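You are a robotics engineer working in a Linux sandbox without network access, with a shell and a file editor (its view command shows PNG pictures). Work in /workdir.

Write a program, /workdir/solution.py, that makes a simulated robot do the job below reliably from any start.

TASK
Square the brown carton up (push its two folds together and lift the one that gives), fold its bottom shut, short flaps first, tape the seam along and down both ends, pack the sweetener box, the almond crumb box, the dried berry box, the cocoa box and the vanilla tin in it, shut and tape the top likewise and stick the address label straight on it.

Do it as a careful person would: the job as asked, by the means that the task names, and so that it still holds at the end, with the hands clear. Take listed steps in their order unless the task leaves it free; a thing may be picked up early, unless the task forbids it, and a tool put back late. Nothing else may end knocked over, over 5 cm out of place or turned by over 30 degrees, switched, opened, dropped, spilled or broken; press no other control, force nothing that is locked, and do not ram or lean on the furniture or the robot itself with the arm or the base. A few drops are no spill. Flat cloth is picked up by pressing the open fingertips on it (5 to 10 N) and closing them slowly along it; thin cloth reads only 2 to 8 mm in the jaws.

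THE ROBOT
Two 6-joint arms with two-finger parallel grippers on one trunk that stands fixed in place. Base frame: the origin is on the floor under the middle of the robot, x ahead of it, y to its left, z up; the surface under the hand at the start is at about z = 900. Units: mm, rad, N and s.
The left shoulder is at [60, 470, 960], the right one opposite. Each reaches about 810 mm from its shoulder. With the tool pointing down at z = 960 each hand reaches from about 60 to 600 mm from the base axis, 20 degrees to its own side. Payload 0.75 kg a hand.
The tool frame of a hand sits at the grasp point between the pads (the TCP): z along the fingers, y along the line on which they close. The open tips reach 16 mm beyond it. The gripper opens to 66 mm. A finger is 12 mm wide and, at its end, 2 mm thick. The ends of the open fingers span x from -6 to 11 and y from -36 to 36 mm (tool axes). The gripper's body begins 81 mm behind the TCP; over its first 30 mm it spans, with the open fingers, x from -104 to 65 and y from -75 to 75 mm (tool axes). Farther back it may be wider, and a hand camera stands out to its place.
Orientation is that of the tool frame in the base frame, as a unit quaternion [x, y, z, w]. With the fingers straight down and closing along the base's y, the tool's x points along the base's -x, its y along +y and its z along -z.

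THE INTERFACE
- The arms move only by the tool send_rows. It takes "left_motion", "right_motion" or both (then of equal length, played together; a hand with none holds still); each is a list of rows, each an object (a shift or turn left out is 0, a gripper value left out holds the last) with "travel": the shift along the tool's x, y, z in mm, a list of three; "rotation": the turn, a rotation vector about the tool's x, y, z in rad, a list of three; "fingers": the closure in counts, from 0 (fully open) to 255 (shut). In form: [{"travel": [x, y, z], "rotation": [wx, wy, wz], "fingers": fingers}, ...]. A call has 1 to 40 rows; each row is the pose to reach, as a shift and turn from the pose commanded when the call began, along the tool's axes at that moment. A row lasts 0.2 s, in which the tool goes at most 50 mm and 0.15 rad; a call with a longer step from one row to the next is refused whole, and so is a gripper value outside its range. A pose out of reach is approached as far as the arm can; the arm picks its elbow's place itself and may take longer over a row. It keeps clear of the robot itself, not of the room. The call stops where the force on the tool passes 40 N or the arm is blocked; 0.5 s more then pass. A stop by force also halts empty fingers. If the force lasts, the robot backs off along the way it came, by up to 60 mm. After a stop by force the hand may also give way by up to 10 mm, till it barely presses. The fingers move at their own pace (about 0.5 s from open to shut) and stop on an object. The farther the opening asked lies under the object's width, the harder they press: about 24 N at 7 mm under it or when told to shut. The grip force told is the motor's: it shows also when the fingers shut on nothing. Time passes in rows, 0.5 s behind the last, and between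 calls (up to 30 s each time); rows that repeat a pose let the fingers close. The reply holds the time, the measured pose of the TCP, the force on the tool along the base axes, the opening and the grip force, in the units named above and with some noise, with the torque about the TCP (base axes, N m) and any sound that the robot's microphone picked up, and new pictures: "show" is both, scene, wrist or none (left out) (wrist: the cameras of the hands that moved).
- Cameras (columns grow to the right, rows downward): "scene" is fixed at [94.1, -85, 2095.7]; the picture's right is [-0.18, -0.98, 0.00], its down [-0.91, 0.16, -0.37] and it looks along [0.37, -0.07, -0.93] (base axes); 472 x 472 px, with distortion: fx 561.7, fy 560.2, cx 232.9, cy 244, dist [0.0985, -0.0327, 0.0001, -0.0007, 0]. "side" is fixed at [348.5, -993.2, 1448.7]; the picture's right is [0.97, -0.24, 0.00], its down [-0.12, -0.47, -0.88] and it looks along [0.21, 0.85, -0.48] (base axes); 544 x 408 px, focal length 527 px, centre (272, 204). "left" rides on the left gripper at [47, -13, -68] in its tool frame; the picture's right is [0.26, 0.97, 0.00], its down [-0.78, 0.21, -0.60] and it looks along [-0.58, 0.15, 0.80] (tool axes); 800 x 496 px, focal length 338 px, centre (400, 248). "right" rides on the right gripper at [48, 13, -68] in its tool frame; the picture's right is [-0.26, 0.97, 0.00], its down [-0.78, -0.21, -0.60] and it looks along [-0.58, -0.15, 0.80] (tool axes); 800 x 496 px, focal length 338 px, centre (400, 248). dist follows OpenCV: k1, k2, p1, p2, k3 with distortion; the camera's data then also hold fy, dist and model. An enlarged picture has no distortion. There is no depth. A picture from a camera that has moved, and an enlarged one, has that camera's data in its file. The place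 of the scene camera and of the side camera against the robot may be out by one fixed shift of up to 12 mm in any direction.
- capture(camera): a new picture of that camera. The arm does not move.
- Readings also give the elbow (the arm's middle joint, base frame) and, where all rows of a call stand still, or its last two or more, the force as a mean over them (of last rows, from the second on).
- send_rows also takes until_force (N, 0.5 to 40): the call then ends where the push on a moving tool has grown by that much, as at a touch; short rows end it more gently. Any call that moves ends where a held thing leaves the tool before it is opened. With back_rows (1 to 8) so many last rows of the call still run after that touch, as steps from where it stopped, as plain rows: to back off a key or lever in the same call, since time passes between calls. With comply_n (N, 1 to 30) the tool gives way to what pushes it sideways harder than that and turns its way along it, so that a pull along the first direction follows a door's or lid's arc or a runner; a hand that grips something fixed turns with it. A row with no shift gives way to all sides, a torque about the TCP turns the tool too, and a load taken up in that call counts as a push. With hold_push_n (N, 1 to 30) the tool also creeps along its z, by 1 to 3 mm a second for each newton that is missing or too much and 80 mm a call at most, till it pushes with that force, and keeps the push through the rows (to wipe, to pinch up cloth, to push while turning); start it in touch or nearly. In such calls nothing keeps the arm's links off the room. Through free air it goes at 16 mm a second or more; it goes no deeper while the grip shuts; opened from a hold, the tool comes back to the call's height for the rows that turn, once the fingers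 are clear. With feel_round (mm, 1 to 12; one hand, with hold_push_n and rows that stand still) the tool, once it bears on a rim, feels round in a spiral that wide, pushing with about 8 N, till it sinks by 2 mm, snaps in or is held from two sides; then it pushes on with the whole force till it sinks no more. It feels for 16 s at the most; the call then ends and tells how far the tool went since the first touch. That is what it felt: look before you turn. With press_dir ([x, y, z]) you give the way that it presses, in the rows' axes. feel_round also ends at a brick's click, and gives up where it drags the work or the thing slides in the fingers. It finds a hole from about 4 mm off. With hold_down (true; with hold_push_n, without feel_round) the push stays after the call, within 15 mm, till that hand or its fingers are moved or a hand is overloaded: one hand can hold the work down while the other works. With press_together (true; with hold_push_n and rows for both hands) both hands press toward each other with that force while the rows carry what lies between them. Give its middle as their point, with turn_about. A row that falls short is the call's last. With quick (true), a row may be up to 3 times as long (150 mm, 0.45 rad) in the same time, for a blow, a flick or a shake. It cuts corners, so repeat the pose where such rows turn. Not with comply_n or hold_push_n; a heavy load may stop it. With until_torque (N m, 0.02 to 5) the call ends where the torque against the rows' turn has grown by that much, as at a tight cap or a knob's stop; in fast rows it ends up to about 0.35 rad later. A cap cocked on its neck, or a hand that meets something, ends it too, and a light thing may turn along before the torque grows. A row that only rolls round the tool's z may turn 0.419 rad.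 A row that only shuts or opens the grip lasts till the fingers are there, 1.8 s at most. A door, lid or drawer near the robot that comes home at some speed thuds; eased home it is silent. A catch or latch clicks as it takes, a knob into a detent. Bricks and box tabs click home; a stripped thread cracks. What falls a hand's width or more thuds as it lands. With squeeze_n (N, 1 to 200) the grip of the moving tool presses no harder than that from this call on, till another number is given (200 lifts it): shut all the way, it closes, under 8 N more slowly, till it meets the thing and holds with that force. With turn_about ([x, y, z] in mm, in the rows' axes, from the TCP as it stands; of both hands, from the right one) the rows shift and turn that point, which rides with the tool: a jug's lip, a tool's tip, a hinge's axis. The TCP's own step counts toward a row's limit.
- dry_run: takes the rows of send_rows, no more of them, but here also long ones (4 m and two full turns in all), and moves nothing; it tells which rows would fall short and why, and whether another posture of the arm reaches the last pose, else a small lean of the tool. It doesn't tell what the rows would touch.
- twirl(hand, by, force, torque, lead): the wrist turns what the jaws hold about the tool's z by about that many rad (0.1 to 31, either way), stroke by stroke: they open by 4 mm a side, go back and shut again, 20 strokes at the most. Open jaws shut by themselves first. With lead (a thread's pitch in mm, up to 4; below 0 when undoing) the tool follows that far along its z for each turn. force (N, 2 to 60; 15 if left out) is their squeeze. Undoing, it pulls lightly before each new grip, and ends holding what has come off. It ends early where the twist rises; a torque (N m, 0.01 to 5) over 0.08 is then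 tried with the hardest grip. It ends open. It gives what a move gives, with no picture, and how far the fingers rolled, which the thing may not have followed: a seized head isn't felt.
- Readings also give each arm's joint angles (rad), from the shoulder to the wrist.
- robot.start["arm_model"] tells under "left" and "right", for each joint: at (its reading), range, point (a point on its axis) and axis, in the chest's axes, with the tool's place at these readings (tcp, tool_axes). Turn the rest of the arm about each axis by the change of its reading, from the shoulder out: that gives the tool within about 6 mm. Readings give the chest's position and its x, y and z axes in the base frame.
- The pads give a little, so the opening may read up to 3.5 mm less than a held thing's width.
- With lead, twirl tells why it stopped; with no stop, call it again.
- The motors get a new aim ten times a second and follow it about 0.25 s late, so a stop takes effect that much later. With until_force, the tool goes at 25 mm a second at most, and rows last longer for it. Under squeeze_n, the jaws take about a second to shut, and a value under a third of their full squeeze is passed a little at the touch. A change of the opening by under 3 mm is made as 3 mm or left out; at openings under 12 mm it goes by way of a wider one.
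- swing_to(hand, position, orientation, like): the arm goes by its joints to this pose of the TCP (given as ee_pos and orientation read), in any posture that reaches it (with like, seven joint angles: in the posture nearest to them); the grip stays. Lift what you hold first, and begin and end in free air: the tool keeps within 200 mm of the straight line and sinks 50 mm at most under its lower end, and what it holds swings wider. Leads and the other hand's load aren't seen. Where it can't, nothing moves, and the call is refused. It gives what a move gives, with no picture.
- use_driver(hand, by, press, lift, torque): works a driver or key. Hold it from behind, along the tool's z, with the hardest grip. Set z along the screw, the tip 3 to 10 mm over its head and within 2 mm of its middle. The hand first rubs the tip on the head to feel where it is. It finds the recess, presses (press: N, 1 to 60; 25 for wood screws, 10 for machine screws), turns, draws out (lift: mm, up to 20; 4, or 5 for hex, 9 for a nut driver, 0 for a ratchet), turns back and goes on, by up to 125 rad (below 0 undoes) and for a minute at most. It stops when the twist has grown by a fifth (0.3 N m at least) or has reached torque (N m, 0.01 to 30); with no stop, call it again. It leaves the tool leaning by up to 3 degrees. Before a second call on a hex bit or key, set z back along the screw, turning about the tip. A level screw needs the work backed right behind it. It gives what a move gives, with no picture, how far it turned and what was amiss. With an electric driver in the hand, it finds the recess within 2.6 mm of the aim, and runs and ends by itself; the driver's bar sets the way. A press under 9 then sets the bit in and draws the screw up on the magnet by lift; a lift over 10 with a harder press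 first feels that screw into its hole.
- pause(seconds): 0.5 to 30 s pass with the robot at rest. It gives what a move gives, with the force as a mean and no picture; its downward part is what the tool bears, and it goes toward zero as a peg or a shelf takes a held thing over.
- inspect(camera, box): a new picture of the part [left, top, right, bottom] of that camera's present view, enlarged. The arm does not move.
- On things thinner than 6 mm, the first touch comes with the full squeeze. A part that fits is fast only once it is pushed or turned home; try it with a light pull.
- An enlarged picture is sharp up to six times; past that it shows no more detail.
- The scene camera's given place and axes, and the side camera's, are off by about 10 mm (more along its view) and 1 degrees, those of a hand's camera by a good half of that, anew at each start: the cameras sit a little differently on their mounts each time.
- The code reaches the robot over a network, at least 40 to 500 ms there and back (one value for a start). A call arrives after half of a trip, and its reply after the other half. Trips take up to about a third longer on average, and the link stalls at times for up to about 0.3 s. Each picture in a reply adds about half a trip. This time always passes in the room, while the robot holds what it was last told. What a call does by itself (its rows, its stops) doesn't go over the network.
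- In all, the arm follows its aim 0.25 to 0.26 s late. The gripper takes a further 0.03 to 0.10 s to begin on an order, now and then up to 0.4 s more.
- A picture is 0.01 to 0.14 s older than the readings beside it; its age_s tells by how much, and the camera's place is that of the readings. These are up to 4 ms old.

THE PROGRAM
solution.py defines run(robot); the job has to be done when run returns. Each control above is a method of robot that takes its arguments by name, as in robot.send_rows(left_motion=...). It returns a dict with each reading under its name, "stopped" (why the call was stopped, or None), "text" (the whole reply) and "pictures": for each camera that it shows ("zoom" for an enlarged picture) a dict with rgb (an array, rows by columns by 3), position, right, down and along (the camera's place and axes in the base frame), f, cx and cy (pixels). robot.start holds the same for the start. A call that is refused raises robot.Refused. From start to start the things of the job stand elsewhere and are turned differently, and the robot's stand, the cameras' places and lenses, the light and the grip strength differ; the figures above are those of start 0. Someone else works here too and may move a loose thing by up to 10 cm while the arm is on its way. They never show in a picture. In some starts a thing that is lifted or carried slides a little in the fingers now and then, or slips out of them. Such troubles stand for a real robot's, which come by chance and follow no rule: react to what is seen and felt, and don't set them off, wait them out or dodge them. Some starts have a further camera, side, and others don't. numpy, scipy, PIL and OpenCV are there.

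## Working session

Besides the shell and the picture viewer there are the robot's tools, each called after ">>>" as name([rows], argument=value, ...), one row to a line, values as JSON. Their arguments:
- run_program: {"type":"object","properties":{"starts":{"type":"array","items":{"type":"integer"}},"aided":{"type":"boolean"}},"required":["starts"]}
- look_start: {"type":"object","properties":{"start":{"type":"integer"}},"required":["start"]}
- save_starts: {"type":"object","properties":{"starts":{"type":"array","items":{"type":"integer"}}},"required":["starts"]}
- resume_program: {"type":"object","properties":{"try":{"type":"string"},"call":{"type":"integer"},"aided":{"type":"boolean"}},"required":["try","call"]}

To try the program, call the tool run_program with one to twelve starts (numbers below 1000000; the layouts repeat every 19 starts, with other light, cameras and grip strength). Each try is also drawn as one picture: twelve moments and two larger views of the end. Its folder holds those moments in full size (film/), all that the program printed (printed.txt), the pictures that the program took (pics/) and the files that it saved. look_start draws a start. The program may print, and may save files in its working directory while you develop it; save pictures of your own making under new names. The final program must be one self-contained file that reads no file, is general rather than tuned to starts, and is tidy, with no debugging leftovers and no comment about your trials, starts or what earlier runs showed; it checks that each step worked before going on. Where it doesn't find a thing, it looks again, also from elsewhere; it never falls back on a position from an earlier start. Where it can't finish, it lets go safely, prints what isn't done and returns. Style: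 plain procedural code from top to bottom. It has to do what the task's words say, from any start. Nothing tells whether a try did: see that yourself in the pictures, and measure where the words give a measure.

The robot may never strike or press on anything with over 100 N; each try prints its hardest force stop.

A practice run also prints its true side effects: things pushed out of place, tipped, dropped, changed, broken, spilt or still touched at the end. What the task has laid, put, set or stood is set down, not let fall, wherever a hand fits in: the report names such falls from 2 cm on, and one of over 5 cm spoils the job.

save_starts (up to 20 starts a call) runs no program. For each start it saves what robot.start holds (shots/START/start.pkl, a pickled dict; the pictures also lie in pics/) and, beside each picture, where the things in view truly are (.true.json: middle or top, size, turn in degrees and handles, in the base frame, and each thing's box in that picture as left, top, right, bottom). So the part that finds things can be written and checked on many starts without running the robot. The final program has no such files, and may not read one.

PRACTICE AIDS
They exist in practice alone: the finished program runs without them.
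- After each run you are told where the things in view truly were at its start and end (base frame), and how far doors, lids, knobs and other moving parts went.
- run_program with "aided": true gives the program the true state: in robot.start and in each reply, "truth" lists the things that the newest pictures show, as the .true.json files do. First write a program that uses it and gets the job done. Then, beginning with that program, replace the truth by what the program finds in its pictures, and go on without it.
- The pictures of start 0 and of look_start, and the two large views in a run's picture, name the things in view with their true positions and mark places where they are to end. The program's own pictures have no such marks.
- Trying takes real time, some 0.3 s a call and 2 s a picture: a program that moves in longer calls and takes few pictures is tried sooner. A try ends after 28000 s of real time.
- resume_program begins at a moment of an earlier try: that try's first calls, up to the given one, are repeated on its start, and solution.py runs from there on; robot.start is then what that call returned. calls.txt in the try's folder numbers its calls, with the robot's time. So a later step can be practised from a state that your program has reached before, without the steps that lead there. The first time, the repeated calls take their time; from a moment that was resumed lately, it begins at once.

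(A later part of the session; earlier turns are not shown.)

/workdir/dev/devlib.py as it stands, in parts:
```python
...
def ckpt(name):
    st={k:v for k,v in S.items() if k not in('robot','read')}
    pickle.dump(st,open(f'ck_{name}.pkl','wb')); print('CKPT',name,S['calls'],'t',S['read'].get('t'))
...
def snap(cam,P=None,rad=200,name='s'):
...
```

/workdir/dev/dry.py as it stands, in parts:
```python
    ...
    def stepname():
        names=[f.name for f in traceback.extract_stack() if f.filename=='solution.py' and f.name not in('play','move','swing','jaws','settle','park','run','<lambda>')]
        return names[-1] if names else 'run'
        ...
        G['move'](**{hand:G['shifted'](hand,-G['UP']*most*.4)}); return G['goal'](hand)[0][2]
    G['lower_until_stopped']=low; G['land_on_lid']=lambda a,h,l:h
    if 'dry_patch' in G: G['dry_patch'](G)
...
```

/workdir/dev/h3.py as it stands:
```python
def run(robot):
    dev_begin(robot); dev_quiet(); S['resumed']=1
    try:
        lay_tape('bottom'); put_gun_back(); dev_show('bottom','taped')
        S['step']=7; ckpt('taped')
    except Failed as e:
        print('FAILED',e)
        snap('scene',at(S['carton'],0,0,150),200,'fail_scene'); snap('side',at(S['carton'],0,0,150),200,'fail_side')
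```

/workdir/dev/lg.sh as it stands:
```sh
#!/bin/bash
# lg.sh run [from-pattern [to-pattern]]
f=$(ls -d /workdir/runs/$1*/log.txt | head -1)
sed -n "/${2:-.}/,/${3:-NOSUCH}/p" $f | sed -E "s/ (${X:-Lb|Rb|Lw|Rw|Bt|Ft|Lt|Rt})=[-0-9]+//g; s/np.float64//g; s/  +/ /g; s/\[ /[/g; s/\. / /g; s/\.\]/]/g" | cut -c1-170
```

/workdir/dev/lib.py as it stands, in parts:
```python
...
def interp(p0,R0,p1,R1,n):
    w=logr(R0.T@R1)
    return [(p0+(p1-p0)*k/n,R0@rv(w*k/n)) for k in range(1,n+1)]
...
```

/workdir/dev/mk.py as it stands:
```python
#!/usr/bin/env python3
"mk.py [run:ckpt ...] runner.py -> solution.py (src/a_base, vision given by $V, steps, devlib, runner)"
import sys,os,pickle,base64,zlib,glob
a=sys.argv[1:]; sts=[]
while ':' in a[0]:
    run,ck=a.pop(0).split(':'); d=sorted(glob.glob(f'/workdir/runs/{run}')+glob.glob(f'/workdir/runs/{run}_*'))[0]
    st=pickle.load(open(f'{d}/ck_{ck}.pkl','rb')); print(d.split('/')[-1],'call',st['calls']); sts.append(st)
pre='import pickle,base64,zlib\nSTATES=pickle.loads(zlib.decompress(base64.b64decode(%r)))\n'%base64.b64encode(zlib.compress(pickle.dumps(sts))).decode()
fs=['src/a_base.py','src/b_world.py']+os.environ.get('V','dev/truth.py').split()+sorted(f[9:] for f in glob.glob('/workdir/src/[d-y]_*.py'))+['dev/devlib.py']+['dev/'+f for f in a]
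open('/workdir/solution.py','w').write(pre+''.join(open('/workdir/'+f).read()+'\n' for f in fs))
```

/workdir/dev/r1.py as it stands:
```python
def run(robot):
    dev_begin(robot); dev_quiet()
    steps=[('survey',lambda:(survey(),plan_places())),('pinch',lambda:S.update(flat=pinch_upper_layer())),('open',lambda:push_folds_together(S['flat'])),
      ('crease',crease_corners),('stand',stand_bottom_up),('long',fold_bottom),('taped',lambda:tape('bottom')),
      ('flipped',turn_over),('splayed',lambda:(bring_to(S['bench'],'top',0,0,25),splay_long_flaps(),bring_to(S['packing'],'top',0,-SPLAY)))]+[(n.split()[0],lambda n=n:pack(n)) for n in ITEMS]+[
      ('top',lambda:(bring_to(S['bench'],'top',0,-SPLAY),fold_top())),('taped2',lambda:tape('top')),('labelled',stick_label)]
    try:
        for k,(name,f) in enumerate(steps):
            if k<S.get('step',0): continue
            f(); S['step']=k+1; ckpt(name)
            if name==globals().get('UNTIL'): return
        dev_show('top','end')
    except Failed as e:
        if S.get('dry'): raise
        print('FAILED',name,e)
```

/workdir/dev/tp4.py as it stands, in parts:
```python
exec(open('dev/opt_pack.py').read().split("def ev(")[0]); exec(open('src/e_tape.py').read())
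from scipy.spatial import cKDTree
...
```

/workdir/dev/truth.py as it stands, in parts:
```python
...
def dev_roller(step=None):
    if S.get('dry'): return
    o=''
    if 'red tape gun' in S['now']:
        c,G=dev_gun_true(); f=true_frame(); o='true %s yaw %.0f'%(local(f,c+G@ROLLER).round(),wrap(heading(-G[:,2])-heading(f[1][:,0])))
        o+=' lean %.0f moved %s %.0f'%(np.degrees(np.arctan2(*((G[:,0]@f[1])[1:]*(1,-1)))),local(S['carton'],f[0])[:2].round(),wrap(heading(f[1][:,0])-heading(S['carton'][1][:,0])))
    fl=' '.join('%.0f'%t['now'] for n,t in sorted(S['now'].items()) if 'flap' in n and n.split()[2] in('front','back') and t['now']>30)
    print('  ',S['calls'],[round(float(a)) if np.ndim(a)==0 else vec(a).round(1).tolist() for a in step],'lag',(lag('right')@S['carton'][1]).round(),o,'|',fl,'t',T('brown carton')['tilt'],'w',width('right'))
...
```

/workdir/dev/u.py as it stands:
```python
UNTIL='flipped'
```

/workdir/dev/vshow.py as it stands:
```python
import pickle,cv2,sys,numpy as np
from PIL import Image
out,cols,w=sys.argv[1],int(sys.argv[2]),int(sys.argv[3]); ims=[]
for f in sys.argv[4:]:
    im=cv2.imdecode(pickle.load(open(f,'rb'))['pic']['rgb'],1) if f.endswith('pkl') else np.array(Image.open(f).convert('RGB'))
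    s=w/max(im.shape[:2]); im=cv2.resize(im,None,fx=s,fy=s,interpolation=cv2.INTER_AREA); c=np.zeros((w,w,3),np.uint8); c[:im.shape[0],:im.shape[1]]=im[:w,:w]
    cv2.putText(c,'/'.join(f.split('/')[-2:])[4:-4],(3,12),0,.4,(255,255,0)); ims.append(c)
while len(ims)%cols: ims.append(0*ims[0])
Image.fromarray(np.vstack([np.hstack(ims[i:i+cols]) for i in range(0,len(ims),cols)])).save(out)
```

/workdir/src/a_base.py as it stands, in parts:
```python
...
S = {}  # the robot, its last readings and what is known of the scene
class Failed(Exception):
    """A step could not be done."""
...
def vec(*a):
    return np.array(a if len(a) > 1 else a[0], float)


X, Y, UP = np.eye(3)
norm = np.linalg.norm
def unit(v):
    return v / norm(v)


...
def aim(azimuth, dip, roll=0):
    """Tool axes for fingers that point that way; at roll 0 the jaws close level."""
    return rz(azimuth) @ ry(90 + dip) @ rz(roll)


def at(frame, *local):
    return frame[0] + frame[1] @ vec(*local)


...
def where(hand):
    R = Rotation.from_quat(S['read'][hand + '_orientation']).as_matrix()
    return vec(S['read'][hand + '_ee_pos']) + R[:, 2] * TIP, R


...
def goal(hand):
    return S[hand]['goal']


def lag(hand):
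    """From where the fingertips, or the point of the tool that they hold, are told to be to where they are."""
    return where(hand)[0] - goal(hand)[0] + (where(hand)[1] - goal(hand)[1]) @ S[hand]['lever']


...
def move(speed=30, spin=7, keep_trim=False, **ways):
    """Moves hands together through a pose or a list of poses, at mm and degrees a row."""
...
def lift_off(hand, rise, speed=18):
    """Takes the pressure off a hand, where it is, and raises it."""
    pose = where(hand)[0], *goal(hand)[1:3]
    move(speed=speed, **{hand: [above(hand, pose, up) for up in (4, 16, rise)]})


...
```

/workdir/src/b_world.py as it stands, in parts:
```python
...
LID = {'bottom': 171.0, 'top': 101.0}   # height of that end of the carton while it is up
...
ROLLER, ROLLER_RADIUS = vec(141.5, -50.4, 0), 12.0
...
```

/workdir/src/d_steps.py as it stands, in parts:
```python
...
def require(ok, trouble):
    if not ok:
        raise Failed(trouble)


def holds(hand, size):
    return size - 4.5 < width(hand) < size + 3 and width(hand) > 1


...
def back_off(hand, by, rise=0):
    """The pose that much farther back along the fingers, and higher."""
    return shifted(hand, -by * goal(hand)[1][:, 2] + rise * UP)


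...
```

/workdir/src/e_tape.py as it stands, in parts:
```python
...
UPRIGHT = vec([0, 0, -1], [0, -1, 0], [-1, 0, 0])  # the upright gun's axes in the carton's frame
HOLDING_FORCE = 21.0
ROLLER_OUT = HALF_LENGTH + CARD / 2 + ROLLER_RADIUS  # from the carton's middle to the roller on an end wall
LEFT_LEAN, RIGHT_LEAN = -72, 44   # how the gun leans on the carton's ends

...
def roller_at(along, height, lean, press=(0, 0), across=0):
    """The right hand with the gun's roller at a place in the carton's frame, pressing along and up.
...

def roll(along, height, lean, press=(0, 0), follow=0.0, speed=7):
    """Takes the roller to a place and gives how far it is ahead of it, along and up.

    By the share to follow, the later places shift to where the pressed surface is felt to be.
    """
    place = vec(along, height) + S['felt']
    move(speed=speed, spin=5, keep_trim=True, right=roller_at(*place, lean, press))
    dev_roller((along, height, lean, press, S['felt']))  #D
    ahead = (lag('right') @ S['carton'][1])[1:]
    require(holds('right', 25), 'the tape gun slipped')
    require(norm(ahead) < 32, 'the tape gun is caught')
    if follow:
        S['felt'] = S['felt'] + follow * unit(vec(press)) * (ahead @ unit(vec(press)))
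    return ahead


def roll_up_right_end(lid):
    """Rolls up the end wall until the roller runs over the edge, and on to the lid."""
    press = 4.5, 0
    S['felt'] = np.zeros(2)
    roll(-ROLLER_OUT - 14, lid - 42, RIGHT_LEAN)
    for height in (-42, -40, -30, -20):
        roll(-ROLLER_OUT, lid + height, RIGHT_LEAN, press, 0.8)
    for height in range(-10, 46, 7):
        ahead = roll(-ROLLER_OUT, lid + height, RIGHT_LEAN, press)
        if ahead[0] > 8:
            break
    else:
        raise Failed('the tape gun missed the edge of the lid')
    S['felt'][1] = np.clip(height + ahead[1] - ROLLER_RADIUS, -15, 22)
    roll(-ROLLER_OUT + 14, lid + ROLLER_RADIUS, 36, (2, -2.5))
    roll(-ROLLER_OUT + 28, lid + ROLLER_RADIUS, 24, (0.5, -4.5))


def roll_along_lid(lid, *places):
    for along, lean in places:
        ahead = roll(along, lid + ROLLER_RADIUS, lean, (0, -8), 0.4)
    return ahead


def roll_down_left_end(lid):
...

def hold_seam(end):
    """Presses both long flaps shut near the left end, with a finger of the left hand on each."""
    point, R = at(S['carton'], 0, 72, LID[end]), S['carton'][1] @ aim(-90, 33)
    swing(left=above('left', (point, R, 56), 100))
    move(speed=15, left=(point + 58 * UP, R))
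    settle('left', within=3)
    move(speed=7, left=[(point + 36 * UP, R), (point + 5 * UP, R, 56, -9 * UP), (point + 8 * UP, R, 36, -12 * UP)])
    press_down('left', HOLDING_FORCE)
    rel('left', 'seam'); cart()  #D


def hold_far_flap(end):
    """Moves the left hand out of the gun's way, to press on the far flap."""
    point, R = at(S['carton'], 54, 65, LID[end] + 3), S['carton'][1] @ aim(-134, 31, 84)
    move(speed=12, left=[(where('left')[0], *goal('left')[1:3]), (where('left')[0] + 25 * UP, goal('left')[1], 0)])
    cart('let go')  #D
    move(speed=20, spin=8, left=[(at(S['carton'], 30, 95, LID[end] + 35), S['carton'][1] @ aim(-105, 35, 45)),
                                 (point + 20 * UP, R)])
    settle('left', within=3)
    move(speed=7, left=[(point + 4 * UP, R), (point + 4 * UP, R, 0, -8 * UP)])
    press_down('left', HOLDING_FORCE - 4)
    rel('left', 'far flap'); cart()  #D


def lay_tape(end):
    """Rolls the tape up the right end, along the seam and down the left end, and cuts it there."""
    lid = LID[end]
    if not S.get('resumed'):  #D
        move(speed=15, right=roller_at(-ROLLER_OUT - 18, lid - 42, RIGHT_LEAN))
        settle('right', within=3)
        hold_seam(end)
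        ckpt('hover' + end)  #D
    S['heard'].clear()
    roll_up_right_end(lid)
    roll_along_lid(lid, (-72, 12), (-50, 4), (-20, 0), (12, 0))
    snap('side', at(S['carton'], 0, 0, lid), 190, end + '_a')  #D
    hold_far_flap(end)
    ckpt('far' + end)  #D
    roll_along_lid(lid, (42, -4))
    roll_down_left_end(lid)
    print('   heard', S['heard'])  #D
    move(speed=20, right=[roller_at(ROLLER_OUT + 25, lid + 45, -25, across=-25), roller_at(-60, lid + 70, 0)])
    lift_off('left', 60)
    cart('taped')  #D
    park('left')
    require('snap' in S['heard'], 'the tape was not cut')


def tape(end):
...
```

```bash
cd /workdir && python3 - <<'E'
s=open('dev/dry.py').read()
s=s.replace("G['lower_until_stopped']=low; G['land_on_lid']=lambda a,h,l:h","""G['lower_until_stopped']=low; roll0=G['roll']
    def dry_roll(a,h,l,*r,**k):
        roll0(a,h,l,*r,**k); lid=171 if S.get('step',0)<8 else 101
        return np.array([9.,0]) if (l==44 and h>lid+9) or (l==-16 and a>108) else np.zeros(2)
    G['roll']=dry_roll""").replace("'<lambda>')]","'<lambda>','dry_roll')]")
open('dev/dry.py','w').write(s)
E
echo "UNTIL='taped'" > dev/u.py; python3 dev/mk.py r1.py u.py; python3 dev/dry.py 15 0; python3 dev/mk.py 073_start15:hoverbottom h3.py
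```

```text
15 170 calls 498s ok crease_long_fl/llean=10 take_gun/rtable=4 roll/Gleft60=17 roll/Gleft80=17 roll/Gleft120=8 roll/Gleft140=18 lay_tape/Gleft140=20
0 170 calls 502s ok squeeze_short_/rlean=10 take_gun/rtable=4 roll/Gleft60=17 roll/Gleft80=17 roll/Gleft120=8 roll/Gleft140=20 lay_tape/Gleft140=21
073_start15 call 199
```

>>> resume_program(try="073_start15", call=199, aided=true)

```text
start 15: the program ran to its end; ended at 580 s after 64 calls; force stops 0; side effects: none; picture: runs/077_start15/film.png
truly, at the start (base frame, mm): brown carton middle [474.0, -295.0, 902.0], turned -90.0 degrees; sweetener box middle [560.0, 20.0, 932.0], turned -90.0 degrees; brown carton inside top [432.0, -295.0, 976.0], turned -90.0 degrees; almond crumb box middle [560.0, -60.0, 932.0], turned -90.0 degrees; dried berry box middle [385.0, 75.0, 931.0], turned -90.0 degrees; cocoa box middle [385.0, 165.0, 931.0], turned -90.0 degrees; vanilla tin middle [400.0, -20.0, 934.0], turned -90.0 degrees; address label middle [521.0, 150.0, 989.0], turned -90.0 degrees; brown carton left bottom flap middle [393.0, -262.0, 908.0], turned to 0.0 degrees (shut 90.0, open 0.0); beater middle [656.0, 659.0, 1045.0], turned 1.0 degrees; brown carton front bottom flap middle [389.0, -295.0, 902.0], turned to 0.0 degrees (shut 90.0, open 0.0); brown carton left wall middle [474.0, -262.0, 908.0], turned to 2.0 degrees (shut 90.0, open 0.0); brown carton back bottom flap middle [389.0, -440.0, 911.0], turned to 0.0 degrees (shut 90.0, open 0.0); brown carton right bottom flap middle [393.0, -473.0, 904.0], turned to -0.0 degrees (shut 90.0, open 0.0); brown carton left top flap middle [556.0, -262.0, 908.0], turned to 0.0 degrees (shut 90.0, open 0.0); steel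 mixing bowl middle [723.0, 554.0, 973.0], turned -90.0 degrees
truly, at the end (base frame, mm): brown carton middle [485.0, -72.0, 1071.0], turned 2.0 degrees; sweetener box middle [561.0, 22.0, 932.0], turned -90.0 degrees; brown carton inside top [483.0, 3.0, 1113.0], turned 2.0 degrees; almond crumb box middle [562.0, -56.0, 932.0], turned -92.0 degrees; dried berry box middle [386.0, 76.0, 931.0], turned -90.0 degrees; cocoa box middle [385.0, 166.0, 931.0], turned -90.0 degrees; vanilla tin middle [403.0, -13.0, 934.0], turned -93.0 degrees; address label middle [521.0, 152.0, 989.0], turned -90.0 degrees; red tape gun middle [473.0, -638.0, 929.0], turned 6.0 degrees
truly, parts that move: brown carton left bottom flap turns from 90 (shut) to 0 (open) degrees: 0 at the start, 0 to 92.7 on the way, 91.7 at the end; brown carton front bottom flap turns from 90 (shut) to 0 (open) degrees: 0 at the start, 0 to 90.4 on the way, 90.2 at the end; brown carton left wall turns from 90 (shut) to 0 (open) degrees: 2 at the start, 2 to 87.4 on the way, 87.4 at the end; brown carton back bottom flap turns from 90 (shut) to 0 (open) degrees: 0 at the start, 0 to 90.4 on the way, 90.4 at the end; brown carton right bottom flap turns from 90 (shut) to 0 (open) degrees: -0 at the start, -0 to 94.3 on the way, 93.9 at the end; brown carton left top flap turns from 90 (shut) to 0 (open) degrees: 0 at the start, 0 to 0.6 on the way, 0.6 at the end; brown carton back wall turns from 90 (shut) to 0 (open) degrees: 92.7 at the start, 92.6 to 92.7 on the way, 92.6 at the end; brown carton back top flap turns from 90 (shut) to 0 (open) degrees: 1 at the start, 1 to 1.4 on the way, 1.2 at the end
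```

```bash
cd /workdir; dev/lg.sh 077;  python3 dev/vshow.py pics/m.png 3 520 $(ls runs/077*/*.png | grep -v film)
```

```text
 200 [-134, 129, 44, [0.0, 0.0], [0.0, 0.0]] lag [0 -1 0] true [-2 -138 117] yaw 0 lean 44 moved [-1 3] 0 | 90 90 t 90 w 21.8
 HEARD 201 rip
 201 [-120, 129, 44, [4.5, 0.0], [0.0, 0.0]] lag [-3 2 0] true [-6 -120 117] yaw 1 lean 44 moved [-1 3] -0 | 90 90 t 90 w 22.1
 202 [-120, 131, 44, [4.5, 0.0], [1.7, 0.0]] lag [-3 1 -1] true [-7 -121 117] yaw 2 lean 44 moved [-1 3] -0 | 90 90 t 90 w 22.1
 203 [-120, 141, 44, [4.5, 0.0], [2.6, 0.0]] lag [-5 2 3] true [-9 -119 130] yaw 2 lean 44 moved [-1 3] 0 | 90 90 t 90 w 22.1
 HEARD 204 rip
 204 [-120, 151, 44, [4.5, 0.0], [4.4, 0.0]] lag [-5 1 3] true [-9 -120 140] yaw 2 lean 44 moved [-1 4] -0 | 90 90 t 90 w 22.1
 205 [-120, 161, 44, [4.5, 0.0], [5.6, 0.0]] lag [-5 1 3] true [-6 -119 150] yaw 1 lean 44 moved [-1 4] -0 | 90 90 t 90 w 22.1
 HEARD 206 rip
 206 [-120, 168, 44, [4.5, 0.0], [5.6, 0.0]] lag [-4 3 5] true [-6 -120 159] yaw -1 lean 43 moved [-1 5] 0 | 90 90 t 90 w 22.1
 207 [-120, 175, 44, [4.5, 0.0], [5.6, 0.0]] lag [-5 4 6] true [-7 -119 167] yaw 1 lean 43 moved [-2 6] -0 | 90 90 t 90 w 22.1
 208 [-120, 182, 44, [4.5, 0.0], [5.6, 0.0]] lag [-6 4 5] true [-8 -118 174] yaw 1 lean 44 moved [-1 5] -0 | 90 90 t 90 w 22.1
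 HEARD 209 rip
 209 [-120, 189, 44, [4.5, 0.0], [5.6, 0.0]] lag [-4 18 11] true [-6 -102 187] yaw 3 lean 45 moved [-1 3] -0 | 90 90 t 90 w 22.1
 210 [-106, 183, 36, [2.0, -2.5], [5.6, 16.6]] lag [-2 5 2] true [-5 -107 183] yaw 3 lean 33 moved [-1 3] -0 | 90 90 t 90 w 21.8
 211 [-92, 183, 24, [0.5, -4.5], [5.6, 16.6]] lag [-4 -7 -5] true [-1 -115 176] yaw -1 lean 18 moved [-1 3] -0 | 90 90 t 90 w 21.8
 212 [-72, 183, 12, [0.0, -8.0], [5.6, 16.6]] lag [-9 -20 -9] true [-8 -114 176] yaw -1 lean 3 moved [-1 3] -0 | 90 90 t 90 w 21.8
 213 [-50, 183, 4, [0.0, -8.0], [5.6, 12.8]] lag [-10 -29 -9] true [-10 -113 175] yaw -1 lean -9 moved [-1 3] -0 | 90 90 t 90 w 22.6
 214 [-20, 183, 0, [0.0, -8.0], [5.6, 9.0]] lag [-7 -6 -1] true [-12 -57 184] yaw -0 lean -11 moved [-1 3] -0 | 90 90 t 90 w 22.2
 215 [12, 183, 0, [0.0, -8.0], [5.6, 8.6]] lag [-7 -6 -1] true [-12 -25 184] yaw -0 lean -11 moved [-1 3] -0 | 90 90 t 90 w 22.2
 217 let go C[331 -262 1021] y-55 t90 Bb=90 Bw=93 Fb=90
 far flap l in carton [55.3 62.9 171.1] lag [0.7 1 -1.1] F [-2 0 17]
 223 C[331 -261 1021] y-55 t90 Bb=90 Bw=93 Fb=90
CKPT farbottom 223 t 495.3
 HEARD 224 snap
 224 [42, 183, -4, [0.0, -8.0], [5.6, 8.2]] lag [-8 -5 -4] true [-13 9 184] yaw -1 lean -13 moved [-0 4] 0 | 90 90 t 90 w 22.2
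 225 [70, 183, -8, [0.0, -8.0], [5.6, 6.6]] lag [-8 -4 -5] true [-13 40 183] yaw -1 lean -17 moved [-0 4] 0 | 90 90 t 90 w 22.2
 226 [82, 183, -12, [0.0, -8.0], [5.6, 4.6]] lag [-9 -2 -5] true [-12 57 183] yaw -1 lean -20 moved [-0 4] 0 | 90 90 t 90 w 22.2
 227 [90, 183, -16, [0.0, -6.0], [5.6, 2.5]] lag [-8 1 -4] true [-12 72 183] yaw -1 lean -22 moved [-0 4] 0 | 90 90 t 90 w 22.2
 228 [98, 183, -16, [0.0, -6.0], [5.6, 2.5]] lag [-7 -0 -4] true [-10 78 183] yaw -0 lean -23 moved [-0 4] 0 | 90 90 t 90 w 22.2
 229 [106, 183, -16, [0.0, -6.0], [5.6, 2.5]] lag [-7 -1 -4] true [-10 86 183] yaw -1 lean -23 moved [-0 4] 0 | 90 90 t 90 w 22.2
 230 [114, 183, -16, [0.0, -6.0], [5.6, 2.5]] lag [-7 -1 -4] true [-12 95 183] yaw -1 lean -22 moved [-0 4] 0 | 90 90 t 90 w 22.2
 231 [122, 183, -16, [0.0, -6.0], [5.6, 2.5]] lag [-8 -1 -4] true [-12 102 183] yaw -1 lean -23 moved [-0 3] 0 | 90 90 t 90 w 22.2
 232 [130, 183, -16, [0.0, -6.0], [5.6, 2.5]] lag [-9 1 -6] true [-14 118 181] yaw -1 lean -21 moved [-0 3] -0 | 90 90 t 90 w 22.1
 233 [138, 183, -16, [0.0, -6.0], [5.6, 2.5]] lag [-9 1 -5] true [-11 127 180] yaw 0 lean -20 moved [-0 3] -0 | 90 90 t 90 w 21.9
 234 [146, 183, -16, [0.0, -6.0], [5.6, 2.5]] lag [-9 2 -5] true [-12 138 180] yaw -0 lean -20 moved [-0 3] -0 | 90 90 t 90 w 21.9
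CKPT edge 234 t 509.5
 235 [128, 179, -30, [0.0, 0.0], [27.6, 2.5]] lag [-4 1 7] true [-13 143 191] yaw 3 lean -33 moved [-0 3] -0 | 90 90 t 90 w 21.9
 236 [136, 173, -72, [0.0, 0.0], [27.6, 2.5]] lag [-1 1 9] true [-6 158 195] yaw 2 lean -73 moved [-0 3] -0 | 90 90 t 90 w 21.8
 237 [136, 157, -72, [0.0, 0.0], [27.6, 2.5]] lag [-1 1 11] true [-12 161 180] yaw 1 lean -73 moved [-0 3] -0 | 90 90 t 90 w 21.8
 238 [120, 157, -72, [-5.5, 0.0], [27.6, 2.5]] lag [-2 -14 5] true [-18 127 186] yaw -4 lean -78 moved [0 4] 0 | 90 90 t 90 w 21.8
 239 [120, 155, -72, [-5.5, 0.0], [16.5, 2.5]] lag [-3 -15 7] true [-17 114 188] yaw -4 lean -79 moved [0 4] 0 | 90 90 t 90 w 21.8
 240 [120, 145, -72, [-5.5, 0.0], [4.6, 2.5]] lag [-3 -15 11] true [-18 104 181] yaw -4 lean -79 moved [0 4] 0 | 90 90 t 90 w 21.8
 241 [120, 133, -72, [-5.5, 0.0], [-7.3, 2.5]] lag [-3 -17 18] true [-13 88 182] yaw -3 lean -81 moved [0 4] 0 | 90 90 t 90 w 21.8
 HEARD 242 rip, rip
 242 [120, 121, -72, [-5.5, 0.0], [-20.9, 2.5]] lag [-2 -17 21] true [-12 73 181] yaw -3 lean -84 moved [0 4] 0 | 90 90 t 90 w 22.1
CKPT cut 242 t 522.6
 HEARD 244 rip
 244 [120, 121, -56, [-3.0, 0.0], [-34.3, 2.5]] lag [-0 -17 24] true [-11 48 182] yaw -1 lean -70 moved [0 4] 0 | 90 90 t 90 w 22.2
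 HEARD 245 rip
 245 [146, 121, -56, [0.0, 0.0], [-34.3, 2.5]] lag [4 -14 28] true [-11 77 182] yaw -1 lean -68 moved [0 4] 0 | 90 90 t 90 w 22.9
 heard ['rip', 'rip', 'rip', 'rip', 'snap', 'rip', 'rip', 'rip', 'rip']
 HEARD 246 snap
 247 taped C[321 -224 1061] y-53 t84 Bb=90 Bw=93 Fb=90
254 gun down r [430 -670 912] lag [0.2 -1 2.1] rot 1.3 F [0 -1 3] w 21.8
 red tape gun [473.0, -636.0, 933.0] 6.0 5 [[382.0, -663.0, 937.0]]
 left red tape gun [473.0, -638.0, 929.0] 6.0 0 [[382.0, -665.0, 929.0]]
 carton [464 -106] psi 38.7 shear 19.6
CKPT taped 263 t 579.8
```

View /workdir/pics/m.png

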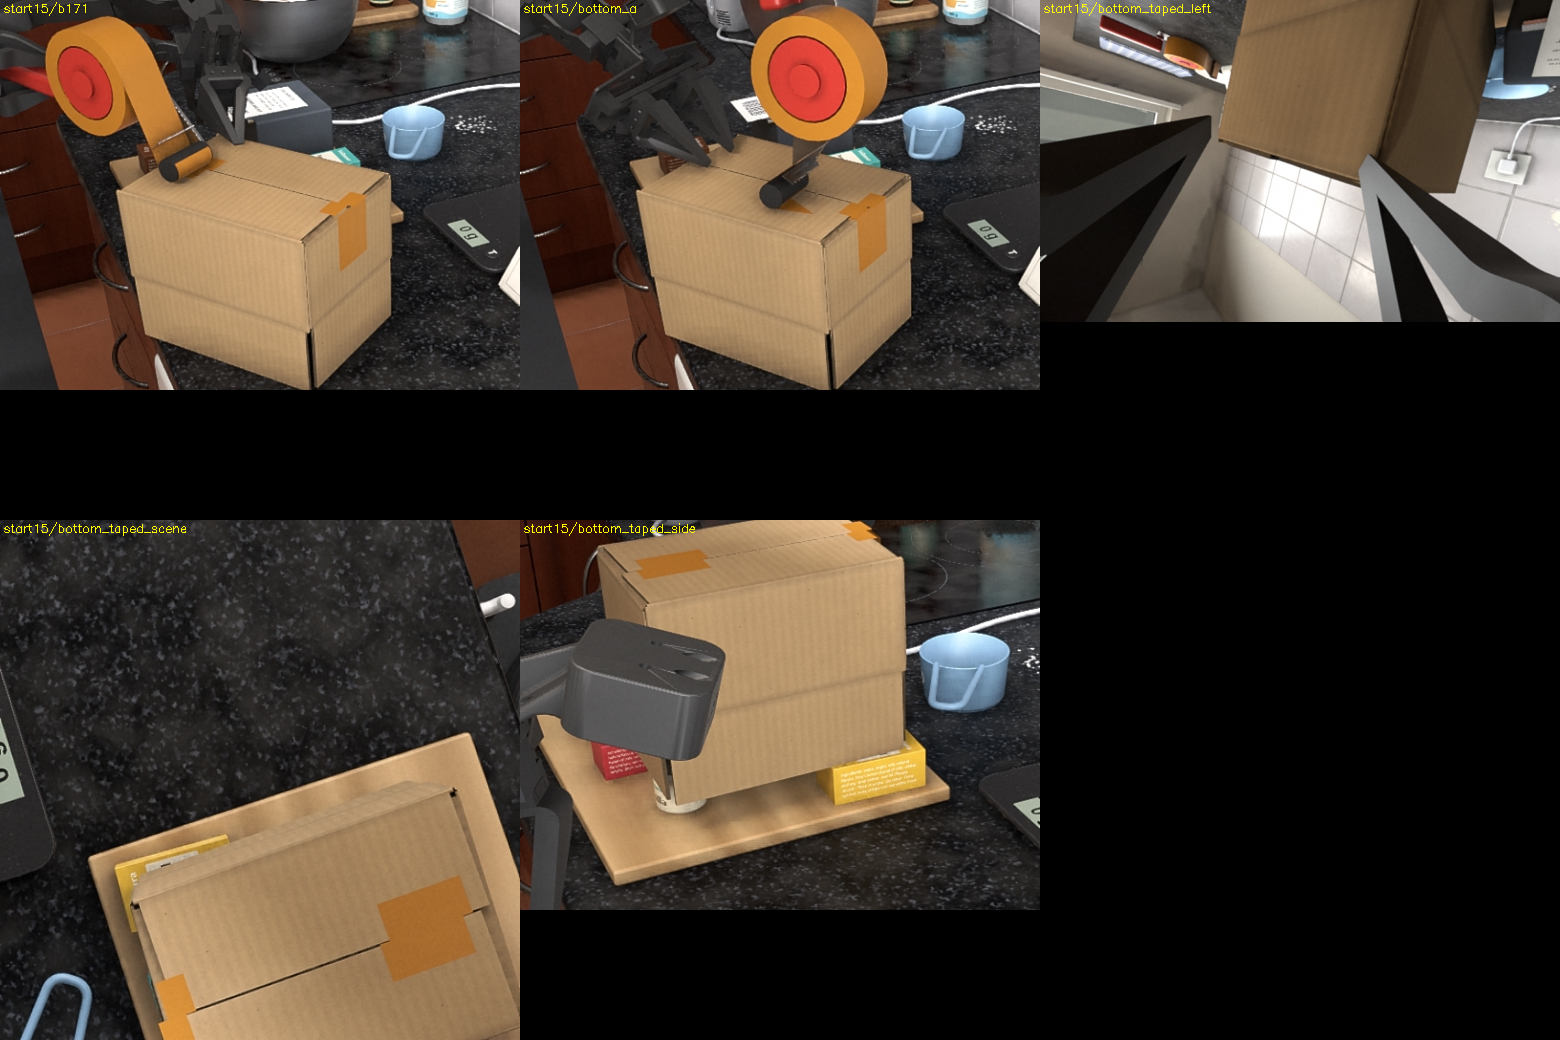

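```bash
cd /workdir; sed -n 240,250p runs/077*/calls.txt | cut -c1-200; grep -n "held" runs/073*/log.txt
```

```text
240 520.0 s send_rows
241 521.2 s send_rows
242 522.6 s send_rows
243 522.8 s inspect
244 524.8 s send_rows
245 526.2 s send_rows
246 531.7 s send_rows
247 535.8 s send_rows
248 542.3 s send_rows
249 544.4 s send_rows
250 550.7 s send_rows
31:   held [-0.3  4.7 -2.3] [-0.2  1.   1.9]
32:   held [ 4.5  0.7 -0.9] [-1.1  0.2  2. ]
```

```bash
cd /workdir && ls runs/077*/film; python3 dev/vshow.py pics/m.png 3 600 $(ls runs/077*/film/0[4-9]*.png)
```

```text
00_456s.png
01_456s.png
02_480s.png
03_480s.png
04_506s.png
05_506s.png
06_536s.png
07_536s.png
08_568s.png
09_568s.png
10_580s.png
11_580s.png
```

View /workdir/pics/m.png

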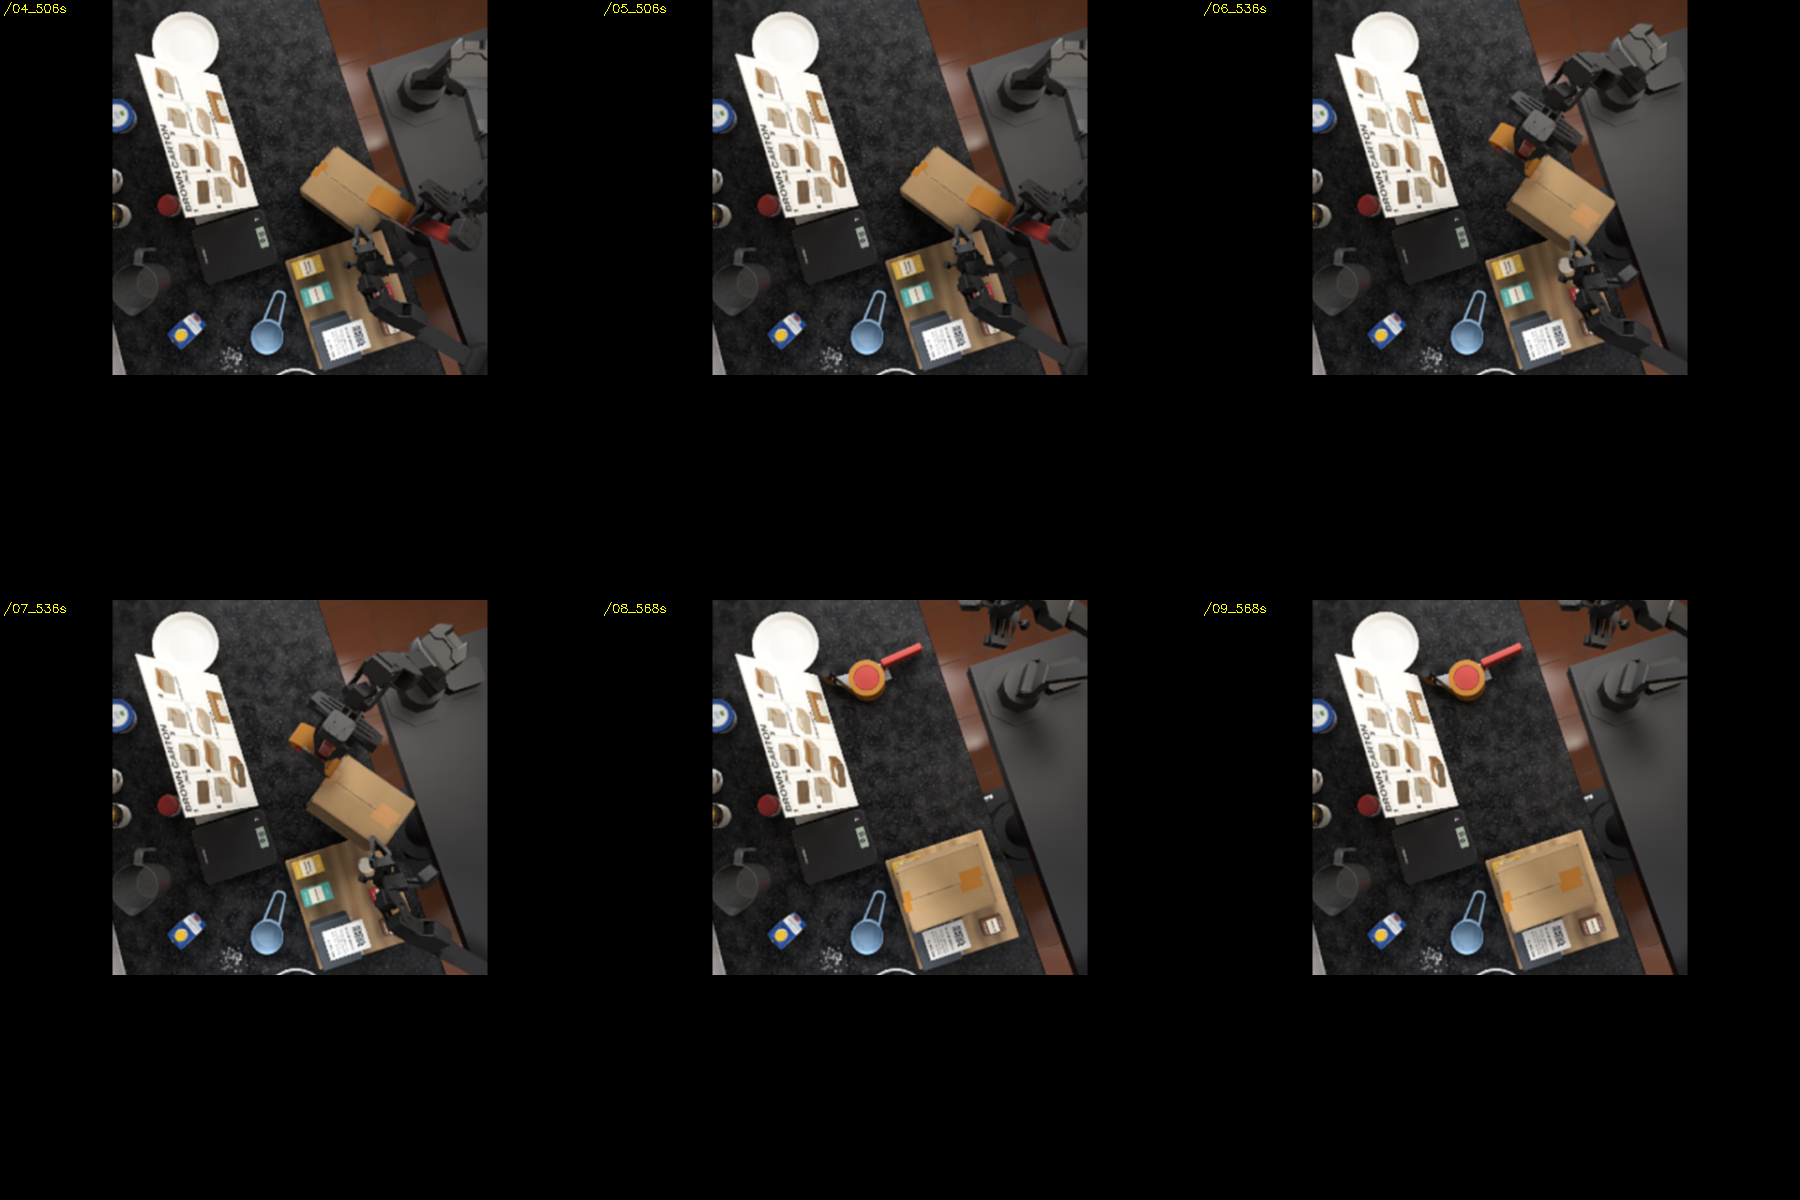

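```bash
cd /workdir && python3 - <<'E'
s=open('src/e_tape.py').read()
a=s.index("def roll(along"); b=s.index("def hold_seam")
s=s[:a]+'''def roll(along, height, lean, press=(0, 0), follow=0.0, speed=7):
    """Takes the roller to a place and gives how far it is ahead of it, along and up.

    By the share to follow, the later places shift to where the pressed surface is felt to be.
    """
    across, along, height = S['felt'] + (0, along, height)
    move(speed=speed, spin=5, keep_trim=True, right=roller_at(along, height, lean, press, across))
    dev_roller((along, height, lean, press, S['felt']))  #D
    ahead = lag('right') @ S['carton'][1]
    require(holds('right', 25), 'the tape gun slipped')
    require(norm(ahead) < 32, 'the tape gun is caught')
    if follow:
        direction = unit(vec(0, *press))
        S['felt'] = S['felt'] + follow * direction * (ahead @ direction)
    S['felt'][0] = np.clip(S['felt'][0] / 2 - ahead[0] / 2 + S['felt'][0] / 2 * (abs(ahead[0]) > 2), -10, 10)
    return ahead[1:]


def rips():
    """How many lengths of tape were heard to come off the roll."""
    return S['heard'].count('rip')


def roll_up_right_end(lid):
    """Rolls up the end wall until the roller runs over the edge, and on to the lid."""
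    press = 4.5, 0
    S['felt'] = np.zeros(3)
    roll(-ROLLER_OUT - 14, lid - 42, RIGHT_LEAN)
    for height in (-42, -36, -22):
        roll(-ROLLER_OUT, lid + height, RIGHT_LEAN, press, 0.9)
    for height in range(-8, 46, 7):
        ahead = roll(-ROLLER_OUT, lid + height, RIGHT_LEAN, press)
        if ahead[0] > 9:
            break
    else:
        raise Failed('the tape gun missed the edge of the lid')
    S['felt'][2] = np.clip(height + ahead[1] - ROLLER_RADIUS - 9, -15, 22)
    roll(-ROLLER_OUT + 32, lid + ROLLER_RADIUS + 2, 38, (1.5, -2.5))


def roll_along_lid(lid, *places):
    """Rolls from the first place through the others, and once more, lower, where the tape isn't heard to stick."""
    for last, place in zip(places, places[1:]):
        before = rips()
        for again in range(4):
            for along, lean in (last, place)[not again:]:
                ahead = roll(along, lid + ROLLER_RADIUS, lean, (0, -np.interp(lean, (5, 35), (9, 4.5))))
            if rips() > before:
                break
            S['felt'][2] -= 3.5
        require(rips() > before, 'the tape did not stick')
    return ahead


def roll_down_left_end(lid, level):
    """Rolls off the lid's edge and down the end wall, and tips the blade onto the tape."""
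    for along in range(92, 160, 9):
        ahead = roll(along, lid + ROLLER_RADIUS, -14, (0, -9))
        if (ahead - level) @ (1, -1) > 8:
            break
    S['felt'][1] += np.clip(along + ahead[0] - ROLLER_OUT, -22, 28) - 5
    ckpt('edge')  #D
    roll(ROLLER_OUT + 12, lid + 4, -35, speed=10)
    ahead = roll(ROLLER_OUT + 18, lid - 4, LEFT_LEAN, speed=10)
    S['felt'][1:] -= ahead
    for drop in (8, 18, 28, 38):
        roll(ROLLER_OUT + 16, lid - drop, LEFT_LEAN)
        if roll(ROLLER_OUT, lid - drop, LEFT_LEAN, (-5.5, 0))[0] - ahead[0] > -10:
            break
    for lower in (2, 14, 28, 44):
        roll(ROLLER_OUT, lid - drop - lower, LEFT_LEAN, (-5.5, 0), 0.8)
    ckpt('cut')  #D
    snap('side', at(S['carton'], 0, 0, lid), 190, 'b%d' % lid)  #D
    for lean in (-56, -46, -39, -32, -25, -18):
        roll(ROLLER_OUT, lid - drop - 44, lean, (-3, 0), speed=12)
        if 'snap' in S['heard']:
            break
    roll(ROLLER_OUT + 25, lid - drop - 40, lean)


'''+s[b:]
a=s.index("    roll_along_lid(lid, (-72"); b=s.index("    print('   heard'")
s=s[:a]+'''    roll_along_lid(lid, (-80, 34), (-64, 28), (-38, 12), (-12, 2), (14, 0))
    snap('side', at(S['carton'], 0, 0, lid), 190, end + '_a')  #D
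    hold_far_flap(end)
    ckpt('far' + end)  #D
    roll_down_left_end(lid, roll_along_lid(lid, (14, 0), (48, -8), (82, -14)))
'''+s[b:]
s=s.replace("""    point, R = at(S['carton'], 54, 65, LID[end] + 3), S['carton'][1] @ aim(-134, 31, 84)
""","""    point, R = at(S['carton'], 55, 60, LID[end] + 3), S['carton'][1] @ aim(*FAR)
""").replace("(where('left')[0] + 25 * UP, goal('left')[1], 0)])","(where('left')[0] + 25 * UP, goal('left')[1], 24)])")
s=s.replace("aim(-105, 35, 45)","aim(-105, 35, FAR[2] / 2)").replace("(point + 4 * UP, R, 0, -8 * UP)","(point + 4 * UP, R, 24, -8 * UP)")
s=s.replace("HOLDING_FORCE = 21.0\n","HOLDING_FORCE = 21.0\nFAR = -134, 31, 0\n")
s=s.replace("    lift_off('left', 60)\n","    move(speed=12, left=[(where('left')[0], *goal('left')[1:3]), back_off('left', 30, 12), back_off('left', 45, 50)])\n")
open('src/e_tape.py','w').write(s)
s=open('dev/dry.py').read()
s=s.replace("(l==-16 and a>108)","(l==-14 and a>108)").replace("np.array([9.,0])","np.array([10.,0])").replace("roll0(a,h,l,*r,**k);","roll0(a,h,l,*r,**k); S['heard']+=['rip']+['snap']*(l==-32);")
open('dev/dry.py','w').write(s)
E
for f in "-134, 31, 0" "-134, 40, 0" "-145, 31, 0" "-145, 36, 0" "-125, 31, 0" "-150, 40, 0"; do sed -i "s/^FAR = .*/FAR = $f/" src/e_tape.py; python3 dev/mk.py r1.py u.py; echo $f; python3 dev/dry.py 15 0 6| sed 's/.*rtable=4//'; done
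```

```text
-134, 31, 0
 roll/Gleft40=20 roll/Gleft60=13 roll/Gleft80=12 roll/Gleft100=18 roll/Gleft120=17 roll/Gleft140=20
 roll/Gleft40=20 roll/Gleft60=13 roll/Gleft80=12 roll/Gleft100=18 roll/Gleft120=19 roll/Gleft140=20
 roll/Gleft40=20 roll/Gleft60=13 roll/Gleft80=12 roll/Gleft100=18 roll/Gleft120=21 roll/Gleft140=21
-134, 40, 0
 hold_far_flap/llean=12 roll/Gleft40=18 roll/Gleft60=12 roll/Gleft80=11 roll/Gleft100=10 roll/Gleft120=7 roll/Gleft140=10 lay_tape/Gleft140=20
 hold_far_flap/llean=10 roll/Gleft40=18 roll/Gleft60=12 roll/Gleft80=11 roll/Gleft100=9 roll/Gleft120=9 roll/Gleft140=8 lay_tape/Gleft140=22
 roll/Gleft40=19 roll/Gleft60=12 roll/Gleft80=12 roll/Gleft100=13 roll/Gleft120=13 roll/Gleft140=14
-145, 31, 0
 hold_far_flap/llean=13 roll/Gleft40=21 roll/Gleft60=14 roll/Gleft80=13 roll/Gleft100=19
 hold_far_flap/llean=11 roll/Gleft40=21 roll/Gleft60=14 roll/Gleft80=13 roll/Gleft100=19
 roll/Gleft60=15 roll/Gleft80=14 roll/Gleft100=21
-145, 36, 0
 hold_far_flap/llean=16 roll/Gleft40=20 roll/Gleft60=13 roll/Gleft80=12 roll/Gleft100=18 roll/Gleft120=21 roll/Gleft140=21
 hold_far_flap/llean=14 roll/Gleft40=21 roll/Gleft60=13 roll/Gleft80=12 roll/Gleft100=18 roll/Gleft120=22 roll/Gleft140=21
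 roll/Gleft40=22 roll/Gleft60=15 roll/Gleft80=13 roll/Gleft100=20
-125, 31, 0
 roll/Gleft40=18 roll/Gleft60=12 roll/Gleft80=12 roll/Gleft100=8 roll/Gleft120=9 roll/Gleft140=6 lay_tape/Gleft140=20
 roll/Gleft40=18 roll/Gleft60=12 roll/Gleft80=12 roll/Gleft100=8 roll/Gleft120=8 roll/Gleft140=6 lay_tape/Gleft140=20
 roll/Gleft40=18 roll/Gleft60=12 roll/Gleft80=12 roll/Gleft100=8 roll/Gleft120=9 roll/Gleft140=6 lay_tape/Gleft140=20
-150, 40, 0
 hold_far_flap/llean=21 roll/Gleft40=20 roll/Gleft60=13 roll/Gleft80=12 roll/Gleft100=18 roll/Gleft120=20 roll/Gleft140=20
 hold_far_flap/llean=19 roll/Gleft40=21 roll/Gleft60=13 roll/Gleft80=12 roll/Gleft100=18 roll/Gleft120=20 roll/Gleft140=20
 roll/Gleft60=15 roll/Gleft80=14 roll/Gleft100=20
```

```bash
cd /workdir && python3 - <<'E'
s=open('src/e_tape.py').read()
s=s.replace("S['felt'][0] = np.clip(S['felt'][0] / 2 - ahead[0] / 2 + S['felt'][0] / 2 * (abs(ahead[0]) > 2), -10, 10)","S['felt'][0] = (S['felt'][0] - ahead[0]) / 2")
import re
s=re.sub(r"FAR = .*\n","",s).replace("aim(*FAR)","aim(-134, 31)").replace("aim(-105, 35, FAR[2] / 2)","aim(-105, 35)")
s=s.replace("point, R = at(S['carton'], 55, 60,","point, R = at(S['carton'], 56, 60,")
open('src/e_tape.py','w').write(s)
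E
python3 dev/mk.py r1.py u.py; python3 dev/dry.py 15;sed -i "s/put_gun_back(); dev_show('bottom','taped')/snap('scene',at(S['carton'],0,0,150),200,'e_scene'); snap('side',at(S['carton'],0,0,150),200,'e_side'); ckpt('laid')/" dev/h3.py;  python3 dev/mk.py 073_start15:hoverbottom h3.py
```

```text
15 163 calls 486s ok crease_long_fl/llean=10 take_gun/rtable=4 roll/Gleft40=20 roll/Gleft60=14 roll/Gleft80=13 roll/Gleft100=19 roll/Gleft120=18 roll/Gleft140=20
073_start15 call 199
```

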